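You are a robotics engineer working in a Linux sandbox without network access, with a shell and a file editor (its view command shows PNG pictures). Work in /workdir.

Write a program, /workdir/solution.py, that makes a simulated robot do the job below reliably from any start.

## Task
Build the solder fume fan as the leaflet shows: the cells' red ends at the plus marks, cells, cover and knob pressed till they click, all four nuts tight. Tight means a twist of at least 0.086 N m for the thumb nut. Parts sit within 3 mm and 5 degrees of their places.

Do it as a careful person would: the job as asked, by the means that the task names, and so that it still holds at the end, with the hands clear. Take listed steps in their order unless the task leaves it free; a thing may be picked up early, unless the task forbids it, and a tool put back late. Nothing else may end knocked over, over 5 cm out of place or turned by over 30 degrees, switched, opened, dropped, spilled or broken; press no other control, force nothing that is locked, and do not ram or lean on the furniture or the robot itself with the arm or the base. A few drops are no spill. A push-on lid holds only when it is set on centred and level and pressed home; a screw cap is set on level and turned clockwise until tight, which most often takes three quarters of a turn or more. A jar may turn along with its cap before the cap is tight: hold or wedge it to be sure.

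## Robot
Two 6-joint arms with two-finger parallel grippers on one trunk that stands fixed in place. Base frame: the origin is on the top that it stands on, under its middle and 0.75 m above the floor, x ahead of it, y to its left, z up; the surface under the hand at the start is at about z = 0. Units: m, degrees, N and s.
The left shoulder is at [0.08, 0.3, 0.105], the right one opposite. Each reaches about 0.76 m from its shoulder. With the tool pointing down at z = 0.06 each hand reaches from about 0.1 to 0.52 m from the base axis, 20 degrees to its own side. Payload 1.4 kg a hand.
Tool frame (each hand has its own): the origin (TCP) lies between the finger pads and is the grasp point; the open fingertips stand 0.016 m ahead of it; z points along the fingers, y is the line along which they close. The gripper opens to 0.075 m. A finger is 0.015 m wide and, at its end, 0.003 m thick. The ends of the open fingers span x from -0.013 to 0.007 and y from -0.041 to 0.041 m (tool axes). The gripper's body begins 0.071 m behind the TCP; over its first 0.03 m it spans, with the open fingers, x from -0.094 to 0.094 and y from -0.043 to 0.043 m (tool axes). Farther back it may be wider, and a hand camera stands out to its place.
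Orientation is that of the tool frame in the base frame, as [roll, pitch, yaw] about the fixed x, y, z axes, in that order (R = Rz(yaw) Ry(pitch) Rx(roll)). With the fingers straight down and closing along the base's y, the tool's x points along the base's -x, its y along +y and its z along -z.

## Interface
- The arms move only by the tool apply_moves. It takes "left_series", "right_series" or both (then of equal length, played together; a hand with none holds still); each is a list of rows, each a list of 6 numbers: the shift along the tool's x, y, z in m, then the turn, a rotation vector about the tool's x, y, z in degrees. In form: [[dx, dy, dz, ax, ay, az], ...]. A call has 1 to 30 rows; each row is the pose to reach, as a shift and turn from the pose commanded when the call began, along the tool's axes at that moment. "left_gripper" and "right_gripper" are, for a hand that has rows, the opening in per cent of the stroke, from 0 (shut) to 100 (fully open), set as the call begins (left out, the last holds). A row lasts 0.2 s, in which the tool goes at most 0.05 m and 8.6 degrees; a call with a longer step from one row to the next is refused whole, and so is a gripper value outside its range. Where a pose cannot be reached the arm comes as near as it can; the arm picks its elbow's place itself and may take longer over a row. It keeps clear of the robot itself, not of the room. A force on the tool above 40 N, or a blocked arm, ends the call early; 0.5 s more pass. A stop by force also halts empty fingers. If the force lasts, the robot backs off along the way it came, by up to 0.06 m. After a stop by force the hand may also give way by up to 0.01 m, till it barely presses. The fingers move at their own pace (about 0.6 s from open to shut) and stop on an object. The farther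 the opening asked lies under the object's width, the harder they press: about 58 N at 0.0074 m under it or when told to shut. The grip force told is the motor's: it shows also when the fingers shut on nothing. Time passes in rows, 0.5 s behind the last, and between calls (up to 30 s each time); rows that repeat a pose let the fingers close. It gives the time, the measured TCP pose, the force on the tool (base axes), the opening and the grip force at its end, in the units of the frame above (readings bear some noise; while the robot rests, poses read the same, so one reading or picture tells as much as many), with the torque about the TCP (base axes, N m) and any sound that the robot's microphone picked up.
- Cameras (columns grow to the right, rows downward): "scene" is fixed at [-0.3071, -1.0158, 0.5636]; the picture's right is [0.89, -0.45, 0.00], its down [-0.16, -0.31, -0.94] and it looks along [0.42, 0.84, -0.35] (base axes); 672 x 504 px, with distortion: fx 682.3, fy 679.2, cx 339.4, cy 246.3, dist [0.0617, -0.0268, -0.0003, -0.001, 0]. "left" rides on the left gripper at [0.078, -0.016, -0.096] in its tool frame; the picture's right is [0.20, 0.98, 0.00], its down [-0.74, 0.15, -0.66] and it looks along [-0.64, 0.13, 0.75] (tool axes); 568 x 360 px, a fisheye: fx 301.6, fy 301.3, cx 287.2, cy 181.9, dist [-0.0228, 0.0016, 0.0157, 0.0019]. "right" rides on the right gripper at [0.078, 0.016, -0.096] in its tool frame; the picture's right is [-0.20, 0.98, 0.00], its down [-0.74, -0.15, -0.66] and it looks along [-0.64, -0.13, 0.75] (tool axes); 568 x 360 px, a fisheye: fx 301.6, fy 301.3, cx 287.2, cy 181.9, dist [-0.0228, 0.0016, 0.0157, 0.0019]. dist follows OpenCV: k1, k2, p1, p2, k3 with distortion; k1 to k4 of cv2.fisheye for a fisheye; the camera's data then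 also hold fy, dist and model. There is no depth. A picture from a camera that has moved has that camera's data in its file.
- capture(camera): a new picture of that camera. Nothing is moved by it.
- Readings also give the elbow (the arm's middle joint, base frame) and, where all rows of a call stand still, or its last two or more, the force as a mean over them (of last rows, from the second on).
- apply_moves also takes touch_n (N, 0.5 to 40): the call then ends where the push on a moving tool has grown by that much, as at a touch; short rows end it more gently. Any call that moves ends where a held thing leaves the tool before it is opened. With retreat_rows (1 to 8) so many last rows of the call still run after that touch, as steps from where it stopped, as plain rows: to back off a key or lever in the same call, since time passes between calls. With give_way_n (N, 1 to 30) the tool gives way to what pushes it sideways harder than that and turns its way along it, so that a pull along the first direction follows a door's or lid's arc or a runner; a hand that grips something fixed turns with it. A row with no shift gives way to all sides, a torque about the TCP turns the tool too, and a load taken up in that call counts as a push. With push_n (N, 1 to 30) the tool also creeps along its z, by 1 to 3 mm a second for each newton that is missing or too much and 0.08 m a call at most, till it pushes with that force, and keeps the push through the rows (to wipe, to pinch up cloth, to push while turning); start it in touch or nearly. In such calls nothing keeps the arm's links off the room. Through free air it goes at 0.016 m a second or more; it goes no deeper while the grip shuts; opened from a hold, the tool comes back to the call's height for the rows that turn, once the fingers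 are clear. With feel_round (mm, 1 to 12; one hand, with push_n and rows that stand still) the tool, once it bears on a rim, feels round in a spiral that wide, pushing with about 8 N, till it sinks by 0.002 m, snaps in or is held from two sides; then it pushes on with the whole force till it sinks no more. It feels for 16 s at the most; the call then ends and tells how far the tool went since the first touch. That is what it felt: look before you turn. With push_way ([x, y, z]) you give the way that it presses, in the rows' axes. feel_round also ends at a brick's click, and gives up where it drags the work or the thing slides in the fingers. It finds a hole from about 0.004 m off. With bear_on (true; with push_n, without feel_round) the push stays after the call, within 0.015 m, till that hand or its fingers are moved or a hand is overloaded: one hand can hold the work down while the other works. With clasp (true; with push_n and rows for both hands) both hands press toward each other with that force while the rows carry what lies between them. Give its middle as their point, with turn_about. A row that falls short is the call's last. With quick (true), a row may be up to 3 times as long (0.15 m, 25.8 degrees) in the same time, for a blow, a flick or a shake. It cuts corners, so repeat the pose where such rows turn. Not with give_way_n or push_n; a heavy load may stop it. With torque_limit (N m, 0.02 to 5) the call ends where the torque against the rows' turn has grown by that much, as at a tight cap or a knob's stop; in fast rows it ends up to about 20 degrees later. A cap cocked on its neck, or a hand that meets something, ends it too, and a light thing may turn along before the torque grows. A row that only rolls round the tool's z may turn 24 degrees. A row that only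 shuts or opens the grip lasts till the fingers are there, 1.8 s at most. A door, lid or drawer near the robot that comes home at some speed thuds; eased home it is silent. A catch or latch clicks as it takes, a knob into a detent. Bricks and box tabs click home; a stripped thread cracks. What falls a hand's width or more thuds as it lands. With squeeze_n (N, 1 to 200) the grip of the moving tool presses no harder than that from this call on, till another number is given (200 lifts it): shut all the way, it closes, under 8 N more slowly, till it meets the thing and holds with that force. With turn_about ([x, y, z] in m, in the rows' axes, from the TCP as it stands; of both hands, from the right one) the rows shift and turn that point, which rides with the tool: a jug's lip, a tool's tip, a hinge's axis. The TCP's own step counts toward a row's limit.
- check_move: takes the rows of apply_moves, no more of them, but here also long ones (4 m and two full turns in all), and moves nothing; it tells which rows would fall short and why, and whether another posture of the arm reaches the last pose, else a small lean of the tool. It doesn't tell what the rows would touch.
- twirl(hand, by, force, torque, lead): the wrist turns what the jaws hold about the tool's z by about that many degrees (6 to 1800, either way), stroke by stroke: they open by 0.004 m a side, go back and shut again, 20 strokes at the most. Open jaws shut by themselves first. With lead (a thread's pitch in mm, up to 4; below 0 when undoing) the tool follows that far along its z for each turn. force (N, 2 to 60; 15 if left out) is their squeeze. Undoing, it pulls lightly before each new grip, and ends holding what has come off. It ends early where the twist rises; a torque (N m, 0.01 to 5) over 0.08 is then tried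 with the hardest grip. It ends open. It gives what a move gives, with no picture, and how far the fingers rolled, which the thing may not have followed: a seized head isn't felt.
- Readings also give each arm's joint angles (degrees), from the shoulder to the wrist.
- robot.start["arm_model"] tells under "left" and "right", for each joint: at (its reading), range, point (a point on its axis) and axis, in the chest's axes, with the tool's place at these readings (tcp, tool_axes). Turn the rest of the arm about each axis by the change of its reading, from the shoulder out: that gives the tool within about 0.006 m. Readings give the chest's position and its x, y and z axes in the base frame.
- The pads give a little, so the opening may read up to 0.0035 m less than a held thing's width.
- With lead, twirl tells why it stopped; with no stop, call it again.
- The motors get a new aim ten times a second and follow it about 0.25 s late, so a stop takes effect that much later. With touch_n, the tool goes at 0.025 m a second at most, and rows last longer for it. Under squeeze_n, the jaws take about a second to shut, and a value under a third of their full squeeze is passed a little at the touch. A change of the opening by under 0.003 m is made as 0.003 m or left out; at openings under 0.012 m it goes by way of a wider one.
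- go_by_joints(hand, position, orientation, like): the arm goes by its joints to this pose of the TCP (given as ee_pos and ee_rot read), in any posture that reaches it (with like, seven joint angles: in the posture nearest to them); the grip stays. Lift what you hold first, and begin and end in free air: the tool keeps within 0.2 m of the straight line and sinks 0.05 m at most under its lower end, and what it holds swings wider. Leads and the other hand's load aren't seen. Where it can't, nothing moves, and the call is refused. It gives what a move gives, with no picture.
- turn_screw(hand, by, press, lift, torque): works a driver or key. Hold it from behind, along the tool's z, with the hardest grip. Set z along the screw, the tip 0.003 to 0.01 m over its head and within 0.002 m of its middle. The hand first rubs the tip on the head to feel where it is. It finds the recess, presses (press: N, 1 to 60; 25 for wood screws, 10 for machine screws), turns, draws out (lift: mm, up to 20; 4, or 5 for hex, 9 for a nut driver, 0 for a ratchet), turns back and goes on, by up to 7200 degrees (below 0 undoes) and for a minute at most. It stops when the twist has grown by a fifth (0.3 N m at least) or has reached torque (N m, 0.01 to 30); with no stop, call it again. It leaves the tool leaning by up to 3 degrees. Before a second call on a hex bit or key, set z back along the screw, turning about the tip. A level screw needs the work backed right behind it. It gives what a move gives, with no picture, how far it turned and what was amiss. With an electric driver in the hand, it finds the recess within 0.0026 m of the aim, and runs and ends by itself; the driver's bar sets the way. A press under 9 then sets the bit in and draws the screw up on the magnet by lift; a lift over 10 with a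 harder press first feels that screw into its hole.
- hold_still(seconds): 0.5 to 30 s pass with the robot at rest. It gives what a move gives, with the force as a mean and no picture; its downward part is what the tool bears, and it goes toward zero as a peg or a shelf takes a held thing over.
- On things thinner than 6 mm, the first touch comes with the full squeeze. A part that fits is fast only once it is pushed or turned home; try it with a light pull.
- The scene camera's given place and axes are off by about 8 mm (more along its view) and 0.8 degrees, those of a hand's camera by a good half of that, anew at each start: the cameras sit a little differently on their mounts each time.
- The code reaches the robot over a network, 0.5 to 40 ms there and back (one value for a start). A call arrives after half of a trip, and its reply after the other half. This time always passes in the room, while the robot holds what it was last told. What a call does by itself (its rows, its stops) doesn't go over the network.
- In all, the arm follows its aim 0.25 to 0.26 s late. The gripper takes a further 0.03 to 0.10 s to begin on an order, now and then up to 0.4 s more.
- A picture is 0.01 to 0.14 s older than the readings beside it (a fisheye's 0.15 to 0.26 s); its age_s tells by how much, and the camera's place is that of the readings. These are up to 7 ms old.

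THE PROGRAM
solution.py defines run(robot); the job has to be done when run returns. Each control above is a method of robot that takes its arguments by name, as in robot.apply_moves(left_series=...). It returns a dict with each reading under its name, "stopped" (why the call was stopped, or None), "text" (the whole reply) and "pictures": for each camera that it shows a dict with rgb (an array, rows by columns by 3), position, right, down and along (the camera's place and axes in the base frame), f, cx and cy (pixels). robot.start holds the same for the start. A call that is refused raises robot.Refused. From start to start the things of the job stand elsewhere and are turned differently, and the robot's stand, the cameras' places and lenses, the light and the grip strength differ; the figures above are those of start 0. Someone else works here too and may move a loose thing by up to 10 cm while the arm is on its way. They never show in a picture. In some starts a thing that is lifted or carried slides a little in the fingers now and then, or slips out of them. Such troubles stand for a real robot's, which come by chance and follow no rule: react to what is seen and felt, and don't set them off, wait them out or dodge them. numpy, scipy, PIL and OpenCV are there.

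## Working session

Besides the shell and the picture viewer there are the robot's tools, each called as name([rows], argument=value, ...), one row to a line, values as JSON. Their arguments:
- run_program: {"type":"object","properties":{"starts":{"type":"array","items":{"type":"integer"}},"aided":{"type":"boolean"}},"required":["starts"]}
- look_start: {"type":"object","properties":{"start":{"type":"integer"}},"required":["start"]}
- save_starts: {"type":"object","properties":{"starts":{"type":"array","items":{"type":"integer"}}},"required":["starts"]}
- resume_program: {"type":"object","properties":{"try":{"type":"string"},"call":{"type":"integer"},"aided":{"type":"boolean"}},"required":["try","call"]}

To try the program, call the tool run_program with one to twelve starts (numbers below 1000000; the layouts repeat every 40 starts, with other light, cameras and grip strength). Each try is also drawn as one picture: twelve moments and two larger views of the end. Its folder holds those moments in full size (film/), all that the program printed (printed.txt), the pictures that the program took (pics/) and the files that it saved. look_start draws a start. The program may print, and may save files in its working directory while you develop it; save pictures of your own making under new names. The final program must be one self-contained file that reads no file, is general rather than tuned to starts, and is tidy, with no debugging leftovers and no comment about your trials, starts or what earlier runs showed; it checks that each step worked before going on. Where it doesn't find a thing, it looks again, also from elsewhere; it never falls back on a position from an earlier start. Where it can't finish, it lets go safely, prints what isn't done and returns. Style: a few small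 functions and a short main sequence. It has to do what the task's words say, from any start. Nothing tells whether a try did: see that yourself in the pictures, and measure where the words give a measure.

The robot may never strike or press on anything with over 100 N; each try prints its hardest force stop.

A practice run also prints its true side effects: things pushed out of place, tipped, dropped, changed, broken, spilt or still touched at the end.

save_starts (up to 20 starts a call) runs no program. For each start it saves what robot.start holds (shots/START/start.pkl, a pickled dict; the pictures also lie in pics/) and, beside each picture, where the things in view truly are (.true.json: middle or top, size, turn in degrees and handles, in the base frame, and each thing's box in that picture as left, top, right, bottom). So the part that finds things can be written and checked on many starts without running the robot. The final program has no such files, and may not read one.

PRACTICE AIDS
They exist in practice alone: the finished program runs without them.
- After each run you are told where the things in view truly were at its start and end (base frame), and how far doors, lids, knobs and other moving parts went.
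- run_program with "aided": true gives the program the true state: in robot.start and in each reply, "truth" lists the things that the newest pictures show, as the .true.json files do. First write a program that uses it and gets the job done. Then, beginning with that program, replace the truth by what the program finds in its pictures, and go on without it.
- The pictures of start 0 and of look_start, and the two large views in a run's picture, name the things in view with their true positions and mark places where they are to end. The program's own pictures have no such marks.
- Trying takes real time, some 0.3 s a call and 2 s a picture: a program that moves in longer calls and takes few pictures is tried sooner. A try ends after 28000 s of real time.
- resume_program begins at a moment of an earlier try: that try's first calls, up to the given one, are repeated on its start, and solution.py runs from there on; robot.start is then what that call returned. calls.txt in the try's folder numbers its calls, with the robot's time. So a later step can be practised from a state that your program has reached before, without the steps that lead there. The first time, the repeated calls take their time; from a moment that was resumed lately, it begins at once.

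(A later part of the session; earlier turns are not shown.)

```bash
cd /workdir; cat src/d_belief.py src/e_arm.py src/f_find.py
```

```text
# ---------------------------------------------------------------- what is known

def lying(shift, yaw, height=0.15):
    """Variances for a thing that lies flat."""
    return spread(shift, shift, height, 0.15, 0.15, yaw)


def pushed(shift, yaw):
    """Variances for a thing that may have been pushed along."""
    return spread(shift, shift, 0, 0, 0, yaw)


class Belief:
    """One Gaussian over the errors of both arms and the places of all things."""

    def __init__(self):
        self.x, self.P = np.zeros(0), np.zeros((0, 0))

    def add(self, mean, variances):
        self.x, self.P = np.r_[self.x, mean], block_diag(self.P, np.diag(variances))
        return slice(len(self.x) - len(mean), len(self.x))

    def saved(self):
        return self.x.copy(), self.P.copy()

    def loosen(self, block, variances, keep=1.0):
        self.x[block] *= keep
        self.P[block] *= keep
        self.P[:, block] *= keep
        self.P[block, block] += variances if variances.ndim == 2 else np.diag(variances)

    def weigh(self, J, weights, residuals):
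        """The step and the covariance that some measurements lead to."""
        P = np.linalg.solve(np.eye(len(self.x)) + self.P @ (J.T * weights @ J), self.P)
        return P @ (J.T @ (weights * residuals)), (P + P.T) / 2


class Frame:
    """An uncertain pose, which rides on a parent frame or stands in the room."""

    def __init__(self, belief, parent=None, anchor=np.eye(4), variances=np.zeros(6)):
        self.belief, self.block = belief, belief.add(np.zeros(6), variances)
        self.parent, self.anchor = parent, anchor

    def put(self, parent, anchor, variances):
        self.parent, self.anchor = parent, anchor
        self.belief.loosen(self.block, variances, keep=0)

    @property
    def local(self):
        return nudged(self.anchor, self.belief.x[self.block])

    @property
    def T(self):
        return self.parent.T @ self.local if self.parent else self.local

    def jacobian(self):
        """How the frame's twist in the room follows from the belief's state."""
        J, R = np.zeros((6, len(self.belief.x))), np.eye(3)
        if self.parent:
            J, T = self.parent.jacobian(), self.parent.T
            R = T[:3, :3]
            J[:3] += np.cross(J[3:].T, R @ self.local[:3, 3]).T
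        J[:, self.block] += block_diag(R, R)
        return J


class Thing(Frame):
    def __init__(self, belief, kind):
        super().__init__(belief)
        self.kind, self.known = kind, False
        self.searches, self.peephole = 0, None  # a part that is hard to find is taken from the side where it showed

    def put(self, parent, anchor, variances):
        super().put(parent, anchor, variances)
        self.known = True

    def loosen(self, variances):
        self.belief.loosen(self.block, variances)

    def pieces(self):
        T = self.T
        return [(solid, T) for solid in SOLIDS[self.kind]]

    def mistaken(self, view):
        """A patch of a larger blue thing can pass for a spacer; a nut and the knob look alike but for the nut's hole."""
        if self.kind == 'spacer':
            ring = np.array([[turn(2, angle) @ (13.5, 0, 5) for angle in range(0, 360, 6)]])
            return (likeness(view.shades_at(act(self.T, ring * MM))[0], 'blue') > 0.4).mean() > 0.16
        if self.kind in ('nut', 'knob'):
            top = np.stack(np.meshgrid(np.arange(-4, 4.1, 0.5), np.arange(-4, 4.1, 0.5), 13.5 if self.kind == 'knob' else 12), -1)
            brightness = view.shades_at(act(self.T, top[:, :, 0] * MM))[0][..., 0]
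            return (np.median(brightness) - brightness.min() > 0.2) != (self.kind == 'nut')
        return False


class Tool:
    """The true pose of a hand: the read joint angles and a model of their errors."""
    ERRORS = np.array(  # mean and deviation: offsets, gains, sag per N m, play of the first joint
        [(0, 1.5), (0, 1.2), (0, 1.2), (0, 3), (0, 1.8), (0, 3.5)]
        + [(0.1, 0.15), (0, 0.15), (0.14, 0.15), (0.2, 0.25), (-0.42, 0.15), (0, 0.1)]
        + [(0.05, 0.02), (0.09, 0.04), (0.97, 0.15), (0.68, 0.1), (-0.12, 0.03)])
    SLACK = spread(0.4, 0.4, 0.4, 0.1, 0.1, 0.1)

    def __init__(self, belief, pillar, mount):
        self.belief, self.pillar = belief, pillar
        self.errors = belief.add(self.ERRORS[:, 0], self.ERRORS[:, 1] ** 2)
        self.foot = Frame(belief, None, pose(pillar, turn(1, -0.8)), spread(12, 8, 8, 0.5, 0.6, 0.1))
        self.slack = belief.add(np.zeros(6), self.SLACK)
        self.camera = Frame(belief, self, mount, spread(4.5, 3, 4.5, 0.3, 0.3, 0.3))
        self.q, self.play, self.gap, self.seen_at, self.memo = np.zeros(6), 0.0, 0.075, None, (None,)

    def terms(self, q):
        return np.c_[np.eye(6), np.diag((q - (0, 25, 80, 75, 0, 0)) / 50),
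                     np.diag(np.r_[0, gravity_torques(q), 0])[:, 1:5], np.eye(6)[0] * self.play]

    def chain(self):
        key = (self.q.tobytes(), self.play, self.belief.x[self.errors].tobytes())
        if key != self.memo[0]:
            terms = self.terms(self.q)
            self.memo = key, terms, *arm_chain(self.q + terms @ self.belief.x[self.errors])
        return self.memo[1:]

    @property
    def T(self):
        return nudged(self.foot.T @ self.chain()[-1], self.belief.x[self.slack])

    def jacobian(self):
        terms, places, axes, T = self.chain()
        J, R = self.foot.jacobian(), self.foot.T[:3, :3]
        J[:3] += np.cross(J[3:].T, R @ T[:3, 3]).T
        J[:, self.errors] = np.radians(np.r_[R @ np.cross(axes, T[:3, 3] - places).T, R @ axes.T]) @ terms
        J[:, self.slack] = np.eye(6)
        return J

    def pose_at(self, q):
        """The true pose at other readings."""
        T = arm_chain(q + self.terms(q) @ self.belief.x[self.errors])[-1]
        return nudged(self.foot.T @ T, self.belief.x[self.slack])

    def angles_for(self, T):
        """The readings at which the hand truly has this pose."""
        q = true = arm_angles(inverse(self.foot.T) @ nudged(T, -self.belief.x[self.slack]))
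        for _ in range(2):
            q = true - self.terms(q) @ self.belief.x[self.errors]
        return q

    def room(self, q):
        """Degrees left to the nearest joint stop. The wrist's comes nearer as the elbow straightens."""
        wrist = 72 + q[2] / 3 - q[3] - self.belief.x[self.errors][3]
        return np.nan_to_num(np.r_[q - LOWEST, HIGHEST - q, wrist].min(), nan=-99)

    def arrive(self, q, play, gap):
        """Takes new readings over; the unmodelled slack fades with the way gone."""
        keep = np.exp(-np.abs(q - self.q).sum() / 60)
        self.belief.loosen(self.slack, self.SLACK * (1 - keep ** 2), keep)
        self.q, self.play, self.gap = q, play, gap

    def pieces(self):
        return hand_pieces(self.T, self.gap)


def edge_terms(view, owners, wanted):
    """The edges that should show of the wanted owners, their owners' numbers and their Jacobian."""
    view.T = view.tool.camera.T
    pieces = [(k, piece) for k, owner in enumerate(owners) for piece in owner.pieces()]
    edges = Edges(view, [piece for _, piece in pieces], [owners[k] in wanted and piece[0].reach for k, piece in pieces])
    owner = np.array([k for k, _ in pieces])[edges.piece]
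    gradient = edges.gradient(view)

    def moved_by(frame, chosen):
        return np.c_[gradient[chosen], np.cross(edges.points[chosen] - frame.T[:3, 3], gradient[chosen])] @ frame.jacobian()

    J = -moved_by(view.tool.camera, owner >= 0)
    for k in set(owner):
        J[owner == k] += moved_by(owners[k], owner == k)
    return edges, owner, J


def fit_view(belief, view, things, wanted, widest):
    """Fits the wanted things to a picture. Gives the new covariance and, for each, how well and how much it shows."""
    owners = [view.tool] + [thing for thing in things if thing.known]
    prior, P, narrow = belief.x.copy(), belief.P, 1.0
    for _ in range(14):
        edges, owner, J = edge_terms(view, owners, [view.tool] + wanted)
        doubt = np.minimum(2.5 * np.sqrt(np.abs(J @ belief.P * J).sum(1)), widest)
        reach = np.maximum(doubt * narrow, 2)
        edges.search(view, reach)
        noise = np.maximum(reach / 3, 0.8)
        weights = edges.share * edges.strength * (reach < edges.limit) / (noise ** 2 + 2 * edges.offset ** 2)
        step, P = belief.weigh(J, weights, edges.offset + J @ (belief.x - prior))
        moved = np.abs(J @ (prior + step - belief.x)).max()
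        belief.x, narrow = prior + step, narrow * 0.68
        if narrow * doubt.max() < 1.2 and moved < 0.5:
            break
    found = edges.share * edges.strength * (np.abs(edges.offset) < 1.3)
    shown = {o: edges.share[owner == k].sum() for k, o in enumerate(owners)}
    return P, {o: (found[owner == k].sum() / (shown[o] + 1e-6), shown[o]) for k, o in enumerate(owners)}


def observe(belief, view, things, wanted, widest=30, least=0.5):
    """Takes a picture into the belief. Gives the wanted things that showed where they should."""
    tool = view.tool
    now = tool.q, tool.play, tool.gap
    tool.arrive(*view.readings)
    prior = belief.x.copy()
    while True:
        P, scores = fit_view(belief, view, things, wanted, widest)
        good = [thing for thing in wanted if scores[thing][0] > least]
        if all(thing in good or scores[thing][1] < 1 for thing in wanted):
            break
        belief.x, wanted = prior.copy(), good
    belief.P, view.T, view.scores = P, tool.camera.T, scores
    tool.arrive(*now)
    return good


# ---------------------------------------------------------------- moving an arm

TRAVEL_HEIGHT = 0.135
ROW_SHIFT, ROW_TURN = 0.035, 7.5
STIFFNESS = np.array([80, 80, 80, 9, 9, 9])  # of the joints, N m per radian


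def read_pose(reply, side):
    return pose(reply[side + '_ee_pos'], Rotation.from_euler('xyz', reply[side + '_ee_rot'], degrees=True).as_matrix())


def eased_steps(length):
    """Shares of a way that is so many full rows long, with a soft start and end."""
    n = int(np.ceil(length + 2 * min(1, length + 0.01)))
    speed = np.minimum(np.minimum(np.arange(n) + 1, n - np.arange(n)), 3)
    shares = np.cumsum(speed) / speed.sum()
    return shares if speed.max() / speed.sum() * length <= 1.05 else eased_steps(length + 0.5)


def rows_apart(A, B, shift=ROW_SHIFT):
    twist = twist_between(A, B)
    return max(np.linalg.norm(twist[:3]) / shift, np.degrees(np.linalg.norm(twist[3:])) / ROW_TURN)


def within_stops(aims):
    if np.isnan(aims).any():
        raise OutOfReach('a pose is out of reach')
    return list(np.clip(aims, LOWEST + 0.3, HIGHEST - 0.3))


def joint_path(corners):
    return np.concatenate([corners[:1]] + [np.linspace(a, b, 12)[1:] for a, b in zip(corners, corners[1:])])


class Arm:
    """Moves a hand to true poses."""

    def __init__(self, robot, side, belief):
        self.robot, self.side, self.sign = robot, side, 1 if side == 'left' else -1
        self.pillar = pose((0.06, 0.3 * self.sign, 0.105))
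        mount = Rotation.from_euler('xyz', (-41.04, 0, 90 - 11.7 * self.sign), degrees=True).as_matrix()
        self.tool = Tool(belief, self.pillar[:3, 3], pose((0.0782, -0.0163 * self.sign, -0.0958), mount))
        self.sounds, self.parked, self.was_stopped = '', False, False
        self.take_readings(robot.start)
        self.aim, self.trail = self.tool.q, []

    def take_readings(self, reply):
        q = arm_angles(inverse(self.pillar) @ read_pose(reply, self.side))
        self.tool.arrive(q, np.clip(self.tool.play + (q[0] - self.tool.q[0]) / 0.12, -1, 1), reply[self.side + '_finger_gap'])
        self.squeeze = reply[self.side + '_grasp_force']
        self.sounds += str(reply.get('heard') or '')

    def send(self, aims, gap=None, **options):
        """Plays one set of joint aims a row. Tells whether a torque limit ended it."""
        self.parked, aims = False, within_stops(aims)
        if gap is not None:
            options[self.side + '_gripper'] = float(np.clip(gap / 0.075 * 100, 0, 100))
        for first in range(0, len(aims), 30):
            start, rows, rolled, part = inverse(arm_chain(self.aim)[-1]), [], np.zeros(3), aims[first:first + 30]
            for aim in part:
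                twist = twist_between(np.eye(4), start @ arm_chain(aim)[-1])
                if twist[3:] @ rolled < -2:
                    twist[3:] *= 1 - 2 * np.pi / np.linalg.norm(twist[3:])
                rolled = twist[3:]
                rows.append([*map(float, twist[:3]), *map(float, np.degrees(rolled))])
            try:
                reply = self.robot.apply_moves(**{self.side + '_series': rows}, **options)
            except self.robot.Refused as refusal:
                raise Setback(f'a move was refused ({refusal})') from None
            self.take_readings(reply)
            ended = reply['stopped'] or next((key for key in reply if 'reach' in key), None)
            self.aim = self.tool.q if ended else part[-1]
            self.trail += part[:np.abs(part - self.aim).max(1).argmin() + 1]
            self.was_stopped |= bool(ended)
            if ended and 'torque_limit' in options and 'torque' in ended:
                return True
            if ended:
                raise (Setback if reply['stopped'] else OutOfReach)(f'the {self.side} hand was stopped ({ended})')
        return False

    def eased(self, T):
        """T, or the nearest pose that the arm reaches by leaning the hand outward and sinking."""
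        out = np.degrees(np.arctan2(*(T - self.pillar)[1::-1, 3]))
        for k in range(40):
            E = pose(T[:3, 3] - max(k - 12, 0) * 3 * MM * UP, turn(2, out) @ turn(1, -2 * min(k, 12)) @ turn(2, -out) @ T[:3, :3])
            if self.tool.room(self.tool.angles_for(E)) > 1.5:
                return E
        raise OutOfReach('a pose is out of reach')

    def glide(self, *poses, shift=ROW_SHIFT, rest=2, **options):
        """Goes along straight lines through some poses."""
        path, start = [], self.tool.pose_at(self.aim)
        for T in poses:
            twist = twist_between(start, T)
            path += [self.tool.angles_for(nudged(start, twist * share)) for share in eased_steps(rows_apart(start, T, shift))]
            start = T
        self.send(path + path[-1:] * rest, **options)

    def swing(self, stations, **options):
        """Goes through joint space, by way of some sets of readings."""
        fine = joint_path([self.aim] + within_stops(stations))
        poses = [arm_chain(q)[-1] for q in fine]
        way = np.cumsum([0] + [rows_apart(A, B) + 1e-6 for A, B in zip(poses, poses[1:])])
        path = list(np.array([np.interp(eased_steps(way[-1]) * way[-1], way, column) for column in fine.T]).T)
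        self.send(path + path[-1:] * 2, **options)

    def retrace(self):
        """Goes back the way it came, without the loops, till the hand is up again."""
        way = [self.aim]
        for aim in self.trail[::-1]:
            near = np.flatnonzero(np.abs(way - aim).max(1) < 3)
            way = way[:near[0] + 1] if len(near) else way + [aim]
            if self.tool.pose_at(way[-1])[2, 3] > TRAVEL_HEIGHT - 0.01:
                break
        self.swing(way)

    def settle(self):
        """In free air: takes a lasting distance between hand and aim, as a stop may leave it, out of the aim."""
        if self.was_stopped and rows_apart(arm_chain(self.aim)[-1], arm_chain(self.tool.q)[-1], 0.015) > 0.2:
            self.aim = self.tool.q
        self.was_stopped = False

    def lag(self):
        """The twist by which the hand trails its aim."""
        return twist_between(self.tool.T, self.tool.pose_at(self.aim))

    def bear_down(self, T, point, force):
        """Aims so that the soft joints keep the pose T while the hand presses down on a point of its frame."""
        q = self.tool.angles_for(T)
        places, axes, tool = arm_chain(q)
        self.swing([q - np.degrees(force * np.cross(axes, act(tool, point) - places)[:, 2] / STIFFNESS)])

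    def grip(self, gap, rows=4):
        """Moves the fingers. A soft part that rebounds from them ends a call early, so it is repeated."""
        aims = [self.aim] * rows
        for _ in range(3):
            with contextlib.suppress(Setback):
                return self.send(aims, gap)

    def clasps(self):
        return self.squeeze > 2 and self.tool.gap > 3 * MM

    def view(self):
        return View(self.robot.capture(camera=self.side)['pictures'][self.side], self.tool)


# ---------------------------------------------------------------- finding things

FIELD = np.array([(-0.12, -0.44), (0.58, 0.44)])
SYMMETRY = {'base': 360, 'case': 360, 'cell': 360, 'cover': 180, 'fan': 90, 'frame': 90, 'filter': 90, 'guard': 90,
            'knob': 0, 'spacer': 0, 'nut': 0}
SOUGHT = {  # grid size, height of the plane searched over the part's origin, colours that tell it, weight of its dark marks
    'base': (3, 17, ('slab', 'black', 'red'), 0), 'cover': (2, 14, ('teal',), 0), 'fan': (2, 24, ('black', 'white'), 0),
    'frame': (2, 11, ('orange',), 0), 'guard': (1, 5, ('white',), 0.8), 'cell': (2, 3, ('green', 'red'), 0),
    'filter': (2, 6, ('foam',), 0), 'nut': (1, 12, ('brass',), 0.5), 'knob': (2, 11, ('yellow',), 0),
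    'spacer': (2, 6, ('blue',), 0), 'case': (3, 50, ('steel',), 1)}
SHADING = {  # how much darker and brighter than its usual value a colour may show
    'white': (0.45, 0.25), 'table': (0.7, 0.25), 'black': (2, 0.25), 'foam': (2, 0.55), 'slab': (0.45, 0.25)}


def field_grid(cell, height):
    x, y = np.meshgrid(*(np.arange(low, high, cell) for low, high in FIELD.T), indexing='ij')
    return np.stack([x, y, np.full_like(x, height)], -1)


def darkness(brightness):
    return cv2.GaussianBlur(brightness, (0, 0), 2.5) - brightness


def likeness(shades, colour):
    if colour == 'mark':
        return np.clip(darkness(shades[..., 0]) / 0.15, -1, 1)
    brighter, hue = shades[..., 0] - COLOURS[colour][0], np.array(COLOURS[colour][1:], np.float32)
    down, up = SHADING.get(colour, (1, 0.25))
    depth = np.linalg.norm(hue)
    along = hue / depth if depth else np.array([1, 0], np.float32)
    off = shades[..., 1:] - hue
    misfit = ((brighter - np.clip(brighter, -down, up)) / 0.2) ** 2
    misfit += (off @ along / (0.06 + 0.3 * depth)) ** 2 + (off @ (along[::-1] * (1, -1)) / (0.09 + 0.07 * depth)) ** 2
    return np.exp(-0.5 * misfit)


def chart(views, grid, colours):
    """How much each place of the grid looks like each colour."""
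    sums, seen = dict.fromkeys(colours, 0), 1e-6
    for view in views:
        shades, weight = view.shades_at(grid)
        seen = seen + weight
        for colour in colours:
            sums[colour] = sums[colour] + weight * likeness(shades, colour)
    return {colour: (total / (seen + 0.03)).astype(np.float32) for colour, total in sums.items()}


@functools.cache
def stencils(kind):
    """Weights over a part seen from above, for each of its telling colours."""
    solids, (cell, _, colours, marks) = SOLIDS[kind], SOUGHT[kind]
    cell *= MM
    n = int((max(np.linalg.norm(solid.points[:, :2], axis=1).max() for solid in solids) + 10 * MM) / cell)
    along = (np.arange(3 * (2 * n + 1)) - 3 * n - 1) * cell / 3
    rays = np.stack([*np.meshgrid(along, along, indexing='ij'), np.full((len(along),) * 2, -5.0)], -1)
    rays /= np.linalg.norm(rays, axis=-1, keepdims=True)
    which = cast([(solid, np.eye(4)) for solid in solids], 5 * UP, rays.reshape(-1, 3))[1].reshape(rays.shape[:2])
    shown = np.array([solid.colour for solid in solids] + ['table'])[which]
    away = cv2.distanceTransform((which < 0).astype(np.uint8), cv2.DIST_L2, 3) * cell / 3
    *masks, rim, marked = (cv2.resize(mask.astype(np.float32), (2 * n + 1,) * 2, interpolation=cv2.INTER_AREA) for mask in (
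        *(shown == colour for colour in colours), (away > 3 * MM) & (away < 10 * MM), np.isin(shown, ('slot', 'hole'))))
    shares = np.array([mask.sum() for mask in masks]) ** 0.25
    shares *= (1 - marks) / shares.sum()
    weights = {colour: mask / mask.sum() * share for colour, mask, share in zip(colours, masks, shares)}
    weights[colours[0]] -= 0.8 * shares[0] * rim / rim.sum()
    if marks:
        weights['mark'] = -marks * darkness(marked) / np.abs(darkness(marked)).sum()
    return weights


def candidates(kind, views, count, low):
    """The places that look most like this kind of part, as (score, pose)."""
    cell, weights = SOUGHT[kind][0] * MM, stencils(kind)
    grid = field_grid(cell, (low + SOUGHT[kind][1]) * MM)
    looks, n = chart(views, grid, weights), len(weights[SOUGHT[kind][2][0]])
    best, best_yaw = np.full(grid.shape[:2], -1.0), np.zeros(grid.shape[:2])
    for yaw in np.arange(0, max(SYMMETRY[kind], 1), {'base': 6, 'case': 2}.get(kind, 10)):
        spin = cv2.getRotationMatrix2D((n // 2, n // 2), yaw, 1)
        score = sum(cv2.filter2D(looks[c], -1, cv2.warpAffine(weights[c], spin, (n, n))) for c in weights)
        best_yaw[score > best], best = yaw, np.maximum(score, best)
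    found = []
    for _ in range(count):
        i = np.unravel_index(best.argmax(), best.shape)
        found.append((best[i], flat_pose((*grid[i][:2], low * MM), best_yaw[i])))
        best[np.linalg.norm(grid - grid[i], axis=-1) < max(0.3 * n * cell, 12 * MM)] = -1
    return found
```

```bash
cd /workdir; cat src/g_bench.py src/h_plan.py
```

```text
# ---------------------------------------------------------------- the bench

KIT = {'cover': 1, 'fan': 1, 'frame': 1, 'guard': 1, 'cell': 2, 'filter': 1, 'nut': 4, 'knob': 1, 'spacer': 4}
LEVELS = {'guard': (13, 0), 'cell': (14, 9)}  # heights of a part's origin on the tray and on the table
LOOKOUTS = [  # x, y toward the arm's side, z, heading toward the other side, lean
    (.30, .30, .14, 0, 0), (.34, .16, .14, 20, 5), (.28, .04, .135, 10, 10), (.17, .15, .15, -15, 0),
    (.18, .20, .16, 75, 0), (.14, .12, .14, 120, 0), (.30, .10, .135, 130, 0), (.29, .32, .15, 105, 0)]
FAR_LOOKOUTS = [(-.09, .17, .125, -85, 12), (-.09, .31, .14, -70, 0)]  # behind bulky things; x counts from the leaflets
FULLY_OPEN, FAINT = 0.075, 0.42
LEAST_OUTLINE = 2.0  # edge samples times distance: about half of the smallest part's outline
MAP_CELL = 3 * MM


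def lookouts(arm, table, swivel=0.0, origin=0.0):
    return [pointing_down((origin + x, arm.sign * y, z), arm.sign * (swivel - heading), lean) for x, y, z, heading, lean in table]


class Bench:
    """The arms, the parts and what is known of them."""

    def __init__(self, robot):
        self.belief = Belief()
        self.arms = [Arm(robot, side, self.belief) for side in ('left', 'right')]
        self.base, self.trunk, self.sighting = Thing(self.belief, 'base'), Thing(self.belief, 'trunk'), Frame(self.belief)
        self.things = [self.base, self.trunk] + [Thing(self.belief, kind) for kind, count in KIT.items() for _ in range(count)]
        self.case = Thing(self.belief, 'case')
        self.first_doubts = np.diag(self.belief.P).copy()
        self.view, self.blocked = None, []
        self.clutter, self.seen = np.zeros((2, *field_grid(MAP_CELL, 0).shape[:2]))
        self.far = FIELD[1, 0]  # the leaflets lean back from somewhere beyond this x

    def known(self):
        return [thing for thing in (*self.things, self.case)
                if thing.known and (not isinstance(thing.parent, Thing) or thing.parent.known)]

    def held(self, arm):
        return next((thing for thing in self.known() if thing.parent is arm.tool), None)

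    def aloft(self, arm, T, gap):
        """The pose at travelling height from which a hand goes down to T."""
        return arm.eased(Obstacles([self.trunk]).way_up(arm, T, gap)[1](T, max(TRAVEL_HEIGHT - T[2, 3], 0)))

    def routes(self, arm, T, gap):
        """Ways over to T at travelling height, those first that keep clear of the robot's own body."""
        trunk, tight = Obstacles([self.trunk]), []
        ends = self.aloft(arm, arm.tool.T, gap), self.aloft(arm, T, gap)
        for least_x, least_y in ((-1, -1), (0.14, -1), (-1, 0.16), (0.2, -1), (0.25, -1)):
            out = [pose((max(E[0, 3], least_x), arm.sign * max(arm.sign * E[1, 3], least_y), E[2, 3]), E[:3, :3]) for E in ends]
            route = np.clip([arm.tool.angles_for(E) for E in (*out, ends[1])], LOWEST + 1, HIGHEST - 1)
            if not np.isnan(route).any():
                room = np.array([trunk.clearances(arm, arm.tool.pose_at(q), gap).min() for q in joint_path([arm.aim, *route])])
                if room.min() > 0.012:
                    yield route
                else:
                    tight.append((np.exp(-room / (3 * MM)).max() + 0.01 * len(tight), route))
        yield from (route for _, route in sorted(tight, key=lambda option: option[0]))

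    def travel(self, arm, T, gap=None):
        """Rises, swings over and comes down to T. The fingers move only once the hand is up."""
        widest = round(max(arm.tool.gap, gap or 0), 2)
        with contextlib.suppress(OutOfReach):
            if (above := self.aloft(arm, arm.tool.T, widest))[2, 3] > arm.tool.T[2, 3] + 5 * MM:
                arm.glide(above, rest=0)
        for route in itertools.islice(self.routes(arm, T, widest), 3):
            with contextlib.suppress(OutOfReach):
                arm.swing([*route, arm.tool.angles_for(T)], gap=gap)
                return arm.settle()
        if arm.tool.T[2, 3] < TRAVEL_HEIGHT - 0.015:
            arm.retrace()
        raise OutOfReach('no way leads to a pose')

    def park(self, arm):
        if not arm.parked:
            self.travel(arm, arm.eased(pointing_down((0.28, 0.37 * arm.sign, 0.16), 15 * arm.sign, 5)))
            arm.parked = True

    def bring(self, arm, T, gap=None):
        """Takes a hand to T, or as near as it gets, with the other arm out of the way."""
        self.park(self.arms[arm is self.arms[0]])
        self.travel(arm, arm.eased(T), gap)

    def observe(self, view, wanted, **options):
        return observe(self.belief, view, self.known(), wanted, **options)

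    def look(self, arm):
        """Takes a picture and learns from all that shows in it."""
        self.view = arm.view()
        self.observe(self.view, self.known(), least=FAINT)
        self.map_clutter(self.view)

    def map_clutter(self, view):
        """Adds a picture to the map of how little each place looks like bare table, known things apart."""
        grid, eye = field_grid(MAP_CELL, 0), view.T[:3, 3]
        shades, weight = view.shades_at(grid)
        shown, covered = weight > 0.05, np.zeros(weight.shape, np.uint8)
        rays = (grid[shown] - eye) / np.linalg.norm(grid[shown] - eye, axis=1, keepdims=True)
        covered[shown] = cast([piece for thing in self.known() for piece in thing.pieces() if not piece[0].painted], eye, rays)[1] >= 0
        weight = weight * shown * (1 - cv2.dilate(covered, np.ones((3, 3))))
        self.seen += weight
        self.clutter += weight * (1 - likeness(shades, 'table') - self.clutter) / (self.seen + 0.03)

    def sight(self, arm, doubts):
        """Looks at things that may have strayed by the given variances, or by more. Gives those that don't show."""
        for thing, variances in doubts.items():
            thing.loosen(variances)
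        self.look(arm)
        scores = {thing: self.showing(thing) for thing in doubts}
        for thing, widening in itertools.product(doubts, (10, 60)):
            if scores[thing] < 0.6:
                before = self.belief.saved()
                thing.loosen(doubts[thing] * widening)
                self.observe(self.view, self.family(thing), least=FAINT)
                if self.showing(thing) > max(scores[thing] + 0.12, 0.5):
                    scores[thing] = self.showing(thing)
                else:
                    self.belief.x, self.belief.P = before
        return [thing for thing in doubts if scores[thing] <= FAINT]

    def family(self, thing):
        return [other for other in self.known() if thing in (other, other.parent)]

    def showing(self, thing):
        """The share of a thing's edges, or of a large part on it, that the last picture showed."""
        return max(share for other, (share, size) in self.view.scores.items()
                   if other is thing or size > 40 and getattr(other, 'parent', None) is thing)

    def fit_mount(self, views):
        """Finds how the camera sits on the hand from the fingers, which stay sharp in the mean picture."""
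        mean = copy.copy(views[0])
        mean.rgb = np.mean([view.rgb for view in views], axis=0)
        for widest in (40, 25, 12):
            fit_view(self.belief, mean, [], [], widest)
        for view in views:
            self.observe(view, [], widest=4)

    def fit_base(self, views):
        """Finds the base in the pictures of an arm whose errors are not yet known."""
        belief, base, was_known = self.belief, self.base, self.base.known
        sightings = sorted([(*candidates('base', [view], 1, 0)[0], view) for view in views], key=lambda s: -s[0])
        for _, T, view in sightings:
            before = belief.saved()
            if not was_known:
                base.put(None, T, lying(50, 30))
            now = view.tool.q, view.tool.play, view.tool.gap
            view.tool.arrive(*view.readings)
            self.sighting.put(view.tool.camera, inverse(view.T) @ T, np.zeros(6))
            J, miss = base.jacobian() - self.sighting.jacobian(), twist_between(base.T, self.sighting.T)
            step, belief.P = belief.weigh(J, 1 / spread(5, 5, 1e3, 1e3, 1e3, 4), miss)
            belief.x += step
            found = self.observe(view, [base], least=0.7)
            view.tool.arrive(*now)
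            if found and view.scores[base][1] > 100:
                return [self.observe(other, [base], least=0.65) for _, _, other in sightings]
            belief.x, belief.P, base.known = *before, was_known
        raise Setback('the base was not found')

    def adopt(self, thing, T, views, parent=None, shift=2.5, least=0.55):
        """Checks a place where a thing may lie against the pictures that show it best."""
        before = *self.belief.saved(), thing.parent, thing.anchor
        thing.put(parent, T, lying(shift, 5, 1.5 if thing.kind in LEVELS else 0.15))
        weights = np.array([view.shades_at(thing.T[None, None, :3, 3])[1].item() for view in views])
        best = [views[k] for k in np.argsort(-weights)[:3] if weights[k] > max(0.25 * weights.max(), 0.05)]
        agreeing = [view for view in best if thing in self.observe(view, self.family(thing), least=least)]
        plainly = any(view.scores[thing][1] * np.linalg.norm((view.T - thing.T)[:3, 3]) > LEAST_OUTLINE for view in agreeing)
        twins = sum(other.kind == thing.kind and np.linalg.norm((other.T - thing.T)[:3, 3]) < 0.01 for other in self.known()) - 1
        if 2 * len(agreeing) > len(best) and plainly and twins < 1 and not thing.mistaken(agreeing[0]):
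            return True
        self.belief.x, self.belief.P, thing.parent, thing.anchor, thing.known = *before, False
        return False

    def vacant(self, T):
        """Whether a part can lie at this place: short of the leaflets, not behind a pillar and not inside another thing."""
        x, y = (T - self.trunk.T)[:2, 3]
        return T[0, 3] < self.far + 0.04 and (x > 0.095 or abs(y) < 0.2) and all(
            solid.distance(act(inverse(place), T[None, :3, 3] + 2 * MM * UP)).min() > 3 * MM
            for thing in self.known() for solid, place in thing.pieces())

    def leads(self, thing, views):
        """The free places in these pictures that look most like a thing. The base is told by its cover once that is on."""
        if thing is self.base:
            mark = next((other for other in self.things if other.kind == 'cover' and other.parent is thing), thing)
            offset = inverse(mark.T) @ thing.T
            return [T @ flat_pose((0, 0, 0), yaw) @ offset for _, T in candidates(mark.kind, views, 3, -offset[2, 3] / MM) for yaw in (0, 180)
                    if T[0, 3] < self.far]
        found = [c for level in LEVELS.get(thing.kind, (0,)) for c in candidates(thing.kind, views, 24, level)]
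        return [T for score, T in sorted(found, key=lambda c: -c[0]) if score > 0.16 and self.vacant(T)][:6]

    def seek(self, thing, views):
        """Looks in these pictures for a thing whose place is not known."""
        if thing is self.trunk:
            guesses = sorted(itertools.product(np.arange(-2, 3) * 0.012, repeat=2), key=np.linalg.norm)
            return any(self.adopt(thing, pose((*guess, 0)), views, shift=6, least=0.7) for guess in guesses)
        return any(self.adopt(thing, T, views) for T in self.leads(thing, views))

    def take_stock(self, views):
        """Calibrates both arms and finds the parts, from pictures of the whole table."""
        for arm in self.arms:
            own = [view for view in views if view.tool is arm.tool]
            self.fit_mount(own)
            self.fit_base(own)
        for _ in range(2):
            for thing in self.things:
                if not thing.known:
                    self.seek(thing, views)
            for view in views:
                self.observe(view, self.known())
            self.belief.P = np.diag(self.first_doubts)
            for thing in self.known():
                thing.put(None, flat_pose(thing.T[:3, 3] * (1, 1, thing.kind in LEVELS), yaw_of(thing.T)),
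                          lying(10, 5 * (thing is not self.trunk), 1.5 if thing.kind in LEVELS else 0.15))
            for view in views:
                self.observe(view, self.known(), widest=4)
        if not self.trunk.known:
            self.trunk.put(None, pose(), np.zeros(6))
        self.far = max(act(T, solid.points)[:, 0].max() for thing in self.known() for solid, T in thing.pieces())
        score, T = candidates('case', views, 1, 0)[0]
        if score > 0.33:
            self.case.put(None, T, np.zeros(6))
        for view in views:
            self.map_clutter(view)

    def footprints(self, things):
        """A map of where these things stand."""
        covered = np.zeros(field_grid(MAP_CELL, 0).shape[:2], np.uint8)
        for solid, T in [piece for thing in things for piece in thing.pieces()]:
            outline = cv2.convexHull(np.round((act(T, solid.points)[:, :2] - FIELD[0]) / MAP_CELL).astype(np.int32)[:, ::-1].copy())
            cv2.fillConvexPoly(covered, outline, 1)
        return covered > 0

    def survey(self, swivel):
        """Pictures of the whole table."""
        views = []
        for arm in self.arms:
            for T in lookouts(arm, LOOKOUTS, swivel):
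                self.travel(arm, arm.eased(T))
                views.append(arm.view())
            self.park(arm)
        return views

    def look_from(self, arm, T):
        self.bring(arm, T, None if self.held(arm) else FULLY_OPEN)
        self.look(arm)
        return self.view

    def look_down(self, thing, place, heading):
        """A picture from steeply over a place, toward that heading if an arm can."""
        planner = Planner(self, thing)
        stations = [(arm, backed(pointing_down((*place, 0), heading + swivel, lean) @ pose((0.03, 0, 0)), 0.125),
                     abs(swivel) / 120 + lean / 15)
                    for arm in self.arms for swivel in range(-180, 180, 30) for lean in (0, 15, 30)]
        arm, T, _ = min(stations, key=lambda s: planner.cost(s[0], s[1], FULLY_OPEN, 0) + s[2])
        return self.look_from(arm, T)

    def inspect(self, thing, parent, anchor, heading):
        """Tells whether a thing is at a place or near by. The height of one that may lie on the tray takes a second view."""
        place = (parent.T @ anchor if parent else anchor)[:2, 3]
        views = [self.look_down(thing, place, heading + side) for side in ((0, 180) if thing.kind in LEVELS else (0,))]
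        guesses = [(parent, anchor)] + [(None, T) for T in self.leads(thing, views) if np.linalg.norm(T[:2, 3] - place) < 0.11]
        return any(self.adopt(thing, T, views, parent, 3 + 3 * (thing is self.base), 0.65 - 0.05 * len(views)) for parent, T in guesses)

    def follow(self, thing, T, view):
        """Checks a lead from above. A part that is hard to find may lie under something and show only from the side."""
        ray, elusive = (T - view.T)[:3, 3], thing.searches > 1 or not thing.anchor[:2, 3].any()
        if (self.inspect(thing, None, T, np.degrees(np.arctan2(ray[1], ray[0])))
                or elusive and np.linalg.norm(ray) < 0.35 and self.adopt(thing, T, [view], None, 3, 0.62)):
            thing.peephole = view.T[:3, 3] if elusive else None
        return thing.known

    def find(self, thing):
        """Looks for a thing where it was thought to be, then from ever farther around, and closely at all that looks like it."""
        thing.known, thing.searches, thing.peephole = False, thing.searches + 1, None
        last, checked = thing.T[:3, 3], []
        stations = [(arm, T) for arm in self.arms for table, origin in ((LOOKOUTS, 0), (FAR_LOOKOUTS, self.far))
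                    for T in lookouts(arm, table, 12 * np.sin(thing.searches), origin)]
        stations.sort(key=lambda s: np.linalg.norm(s[1][:2, 3] - 0.08 * s[1][:2, 0] - last[:2]) + 0.1 * s[0].parked)
        with contextlib.suppress(OutOfReach):
            if last.any() and self.inspect(thing, thing.parent, thing.local, 70 * thing.searches):
                return
        for arm, station in stations:
            with contextlib.suppress(OutOfReach):
                view = self.look_from(arm, station)
                for T in self.leads(thing, [view])[:2]:
                    if all(np.linalg.norm(T[:3, 3] - other) > 0.025 for other in checked):
                        checked.append(T[:3, 3])
                        if self.follow(thing, T, view):
                            return
        raise Fruitless(f'the {thing.kind} was not found')


# ---------------------------------------------------------------- choosing grips

GRIPS = {  # width, height of the fingertips over the part's origin, step between headings, opening to each side
    'cell': (18, -4, 180, 4), 'cover': (58, 11, 180, 6), 'knob': (16.5, 4, 15, 4), 'spacer': (12.8, 2, 15, 3.5),
    'fan': (60, 12, 90, 6), 'frame': (60, 3.5, 90, 6), 'filter': (39, 5, 90, 5), 'guard': (60, 0, 90, 6),
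    'nut': (16.9, 3.5, 15, 4)}
LEANS = (0, 10, 20, 30, -10, -20, -30)
BODY = [block(98, 88, -101, -62, 'finger', (-44, 0)), block(58, 58, -190, -101, 'finger', (-44, 0)),
        block(80, 44, -124, -90, 'finger', (22, 0))]
CAMERA_BOX = block(44, 44, -145, -88, 'finger', (86, 0), 10)


def open_gap(kind):
    return (GRIPS[kind][0] + 2 * GRIPS[kind][3]) * MM


def grip_pose(kind, heading, lean, tilt=0):
    """A tool pose in a part's frame. With a tilt, one fingertip is lower than the other."""
    tips = pose((GRIPS[kind][1] + 0.08 * abs(lean) + 0.08 * abs(tilt)) * MM * UP, turn(2, heading) @ turn(0, tilt))
    return tips @ pointing_down((0, 0, 0), 0, lean) @ pose(-FINGER_TIP * MM * UP)


def symmetric_turns(kind):
    return [flat_pose((0, 0, 0), yaw) for yaw in range(0, 360, SYMMETRY[kind] or GRIPS[kind][2])]


@functools.cache
def hand_points(arm, gap):
    """Points on the edges of a hand, in the tool frame, and its pieces."""
    pieces = hand_pieces(np.eye(4), gap)[:-1] + [(solid, np.eye(4)) for solid in BODY] + [(CAMERA_BOX, pose((0, -0.018 * arm.sign, 0)))]
    return np.concatenate([act(T, solid.points[::1 if solid.centre[2] > -0.01 else 4]) for solid, T in pieces]), pieces


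def body_room(arm, T, gap):
    """How far a hand stays, by its readings, outside the envelope that the controller keeps round the robot's own body."""
    joints, _, read = arm_chain(arm.tool.angles_for(T))
    points, lens = hand_points(arm, gap)[0], act(read, np.array([0.09, -0.02 * arm.sign, -0.136]))
    places = act(arm.pillar @ read, points)
    trunk = min(solid.distance(places).min() for solid in SOLIDS['trunk'][:3]) - 0.005
    x, y, z = places[points[:, 0] < 0.01].T
    x, y = x - 0.06, abs(y) - 0.3
    pillar = np.linalg.norm([x, y, z - np.clip(z, 0.038, 0.108)], axis=0).min() - 0.061
    foot = np.linalg.norm(np.maximum([abs(x) - 0.036, abs(y) - 0.1, z - 0.052], 0), axis=0).min() - 0.009
    upper_arm = np.linalg.norm(np.linspace(joints[1], joints[2], 20) - lens, axis=1).min() - 0.063
    return np.nan_to_num(np.min([trunk, pillar, foot, upper_arm, np.linalg.norm(np.maximum(lens, (-1, -1, 0))) - 0.087]), nan=1)


class Obstacles:
    """Things that the hand has to keep clear of, as far as they rise over a floor."""

    def __init__(self, things, floor=0.0):
        pieces = [(solid, thing.T, 4 * MM * (thing.kind == 'trunk')) for thing in things
                  for solid in SOLIDS[thing.kind] + KEEP_OUT * (thing.kind == 'trunk')]
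        self.pieces = [(solid, inverse(T), act(T, solid.points[::1 + len(solid.points) // 150]), act(T, solid.centre), margin)
                       for solid, T, margin in pieces if not solid.painted and act(T, solid.points)[:, 2].max() > floor]

    def clearances(self, arm, T, gap):
        """The distances from a hand to the pieces near it and to the robot's own body."""
        points, own = hand_points(arm, gap)
        points, back = act(T, points), inverse(T)

        def from_hand(places):
            return np.min([solid.distance(act(back, places) - place[:3, 3]) for solid, place in own], 0)

        away = from_hand(np.array([piece[3] for piece in self.pieces]))
        return np.array([min(solid.distance(act(into, points)).min(), from_hand(theirs).min()) - margin
                         for (solid, into, theirs, _, margin), far in zip(self.pieces, away) if far < solid.radius + 0.015]
                        + [body_room(arm, T, gap) + 2 * MM])

    def way_up(self, arm, T, gap):
        """The room on a hand's way up from T, and that way: straight, or back along the fingers where that is less tight."""
        def room(way):
            try:
                heights = np.linspace(0, max(TRAVEL_HEIGHT - T[2, 3], 0), 4)[1:]
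                return min(self.clearances(arm, arm.eased(way(T, z)), gap).min() for z in heights)
            except OutOfReach:
                return -0.02

        straight = room(raised) if T[0, 3] < 0.22 else 1
        return (straight, raised) if straight > 8 * MM or straight >= (back := room(backed)) else (back, backed)


class Planner:
    """Rates hand poses by the room that the joints and the things around leave them."""

    def __init__(self, bench, moved, floor=0.0):
        self.bench, self.kind, self.peephole = bench, moved.kind, None if floor else moved.peephole
        self.obstacles = Obstacles([thing for thing in bench.known() if thing is not moved], floor)
        self.trunk = Obstacles([bench.trunk])
        self.screens = [thing.pieces()[0] for thing in bench.known()
                        if thing is bench.case or thing.parent is bench.base and thing is not moved]

    def hidden(self, arm, T):
        """The share of the space between the fingertips that the case or the fitted parts hide from the hand's camera."""
        eye, marks = (T @ arm.tool.camera.local)[:3, 3], act(T, np.array([(0, -6, 9), (0, 6, 9), (-6, 0, 9), (6, 0, 9)]) * MM)
        far = np.linalg.norm(marks - eye, axis=1)
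        return (cast(self.screens, eye, (marks - eye) / far[:, None])[0] < far).mean()

    def astray(self, arm, T):
        """How far a hand is from coming in low from the side where a half-hidden part showed."""
        if self.peephole is None:
            return 0
        rays = np.array([(self.peephole - T[:3, 3]) * (1, 1, 0), T[:3, :3] @ arm.tool.camera.local[:3, 3]])
        return 1 - rays[0] @ rays[1] / np.linalg.norm(rays, axis=1).prod()

    def cluttered(self, arm, T, points):
        """How much of a hand's low parts, and of its camera's line of sight, lies over things that are not known."""
        points = np.r_[points, np.linspace(act(T, FINGER_TIP * MM * UP), (T @ arm.tool.camera.local)[:3, 3], 120)]
        cells = np.clip((points[:, :2] - FIELD[0]) / MAP_CELL + 0.5, 0, np.subtract(self.bench.clutter.shape, 1)).astype(int)
        lowness = np.exp(-points[:, 2] / 0.02) * (self.kind not in LEVELS)
        return lowness @ self.bench.clutter[tuple(cells.T)] ** 2 / (lowness.sum() + 5)

    def cost(self, arm, T, gap, rise):
        """What speaks against a hand pose that is reached from above."""
        angles = [arm.tool.angles_for(E) for E in (T, raised(T, rise))]
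        room = min(map(arm.tool.room, angles))
        if room < 1.5:
            return np.inf
        points = act(T, hand_points(arm, gap)[0])
        to_leaflet = (self.bench.far + 0.55 * points[:, 2] - points[:, 0]).min()
        clearances = np.r_[self.obstacles.clearances(arm, T, gap), self.trunk.way_up(arm, T, gap)[0] + 3 * MM]
        if self.peephole is not None:
            clearances = np.r_[clearances, self.obstacles.clearances(arm, crept(T, 0.011), gap)]
        cost = (4 / room + (angles[0][5] / 120) ** 2 + np.exp((angles[0][2] - 143) / 4) + np.exp(-to_leaflet / 0.02)
                + 6 * np.exp(-clearances / (2.5 * MM)).sum() + 3 * self.hidden(arm, T) + 25 * self.astray(arm, T)
                + 12 * self.cluttered(arm, T, points))
        return cost + (cost + 4) * sum(np.exp(-rows_apart(T, B, 0.005) ** 2 / 8) for B in self.bench.blocked)

    def ratings(self, place, gap, rise):
        """For each arm and each kind of grip on a part at this place: the least cost, and that grip."""
        rated = {}
        for tilt in (0, 10, -10, 20, -20):
            for arm, lean, heading in itertools.product(self.bench.arms, LEANS, range(0, 360, GRIPS[self.kind][2])):
                G, key = grip_pose(self.kind, heading, lean, tilt), (arm, lean, heading % (SYMMETRY[self.kind] or 1))
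                cost = self.cost(arm, place @ G, gap, rise) + (lean / 21) ** 2 + 0.5 * abs(tilt)
                if key not in rated or cost < rated[key][0]:
                    rated[key] = cost, G
            if SYMMETRY[self.kind] or place[2, 3] > 0.01 or min(cost for cost, _ in rated.values()) < 10:
                break  # only a round part in a tight corner of the table is worth a tilt
        return rated

    def spots(self, thing, count=3):
        """Places on the table with room for a part."""
        bench, grid = self.bench, field_grid(MAP_CELL, LEVELS.get(thing.kind, (0,))[-1] * MM)
        taken = (bench.clutter > 0.45) | bench.footprints([other for other in bench.known() if other is not thing])
        room = cv2.distanceTransform(1 - taken.astype(np.uint8), cv2.DIST_L2, 3) * MAP_CELL
        score = np.minimum(room - max(solid.radius for solid in SOLIDS[thing.kind]), 0.025)
        score -= 0.12 * np.hypot(grid[..., 0] - 0.26, 0.6 * grid[..., 1])
        for _ in range(count):
            spot = grid[np.unravel_index(score.argmax(), score.shape)]
            score[np.linalg.norm(grid - spot, axis=-1) < 0.07] = -1
            yield spot
```

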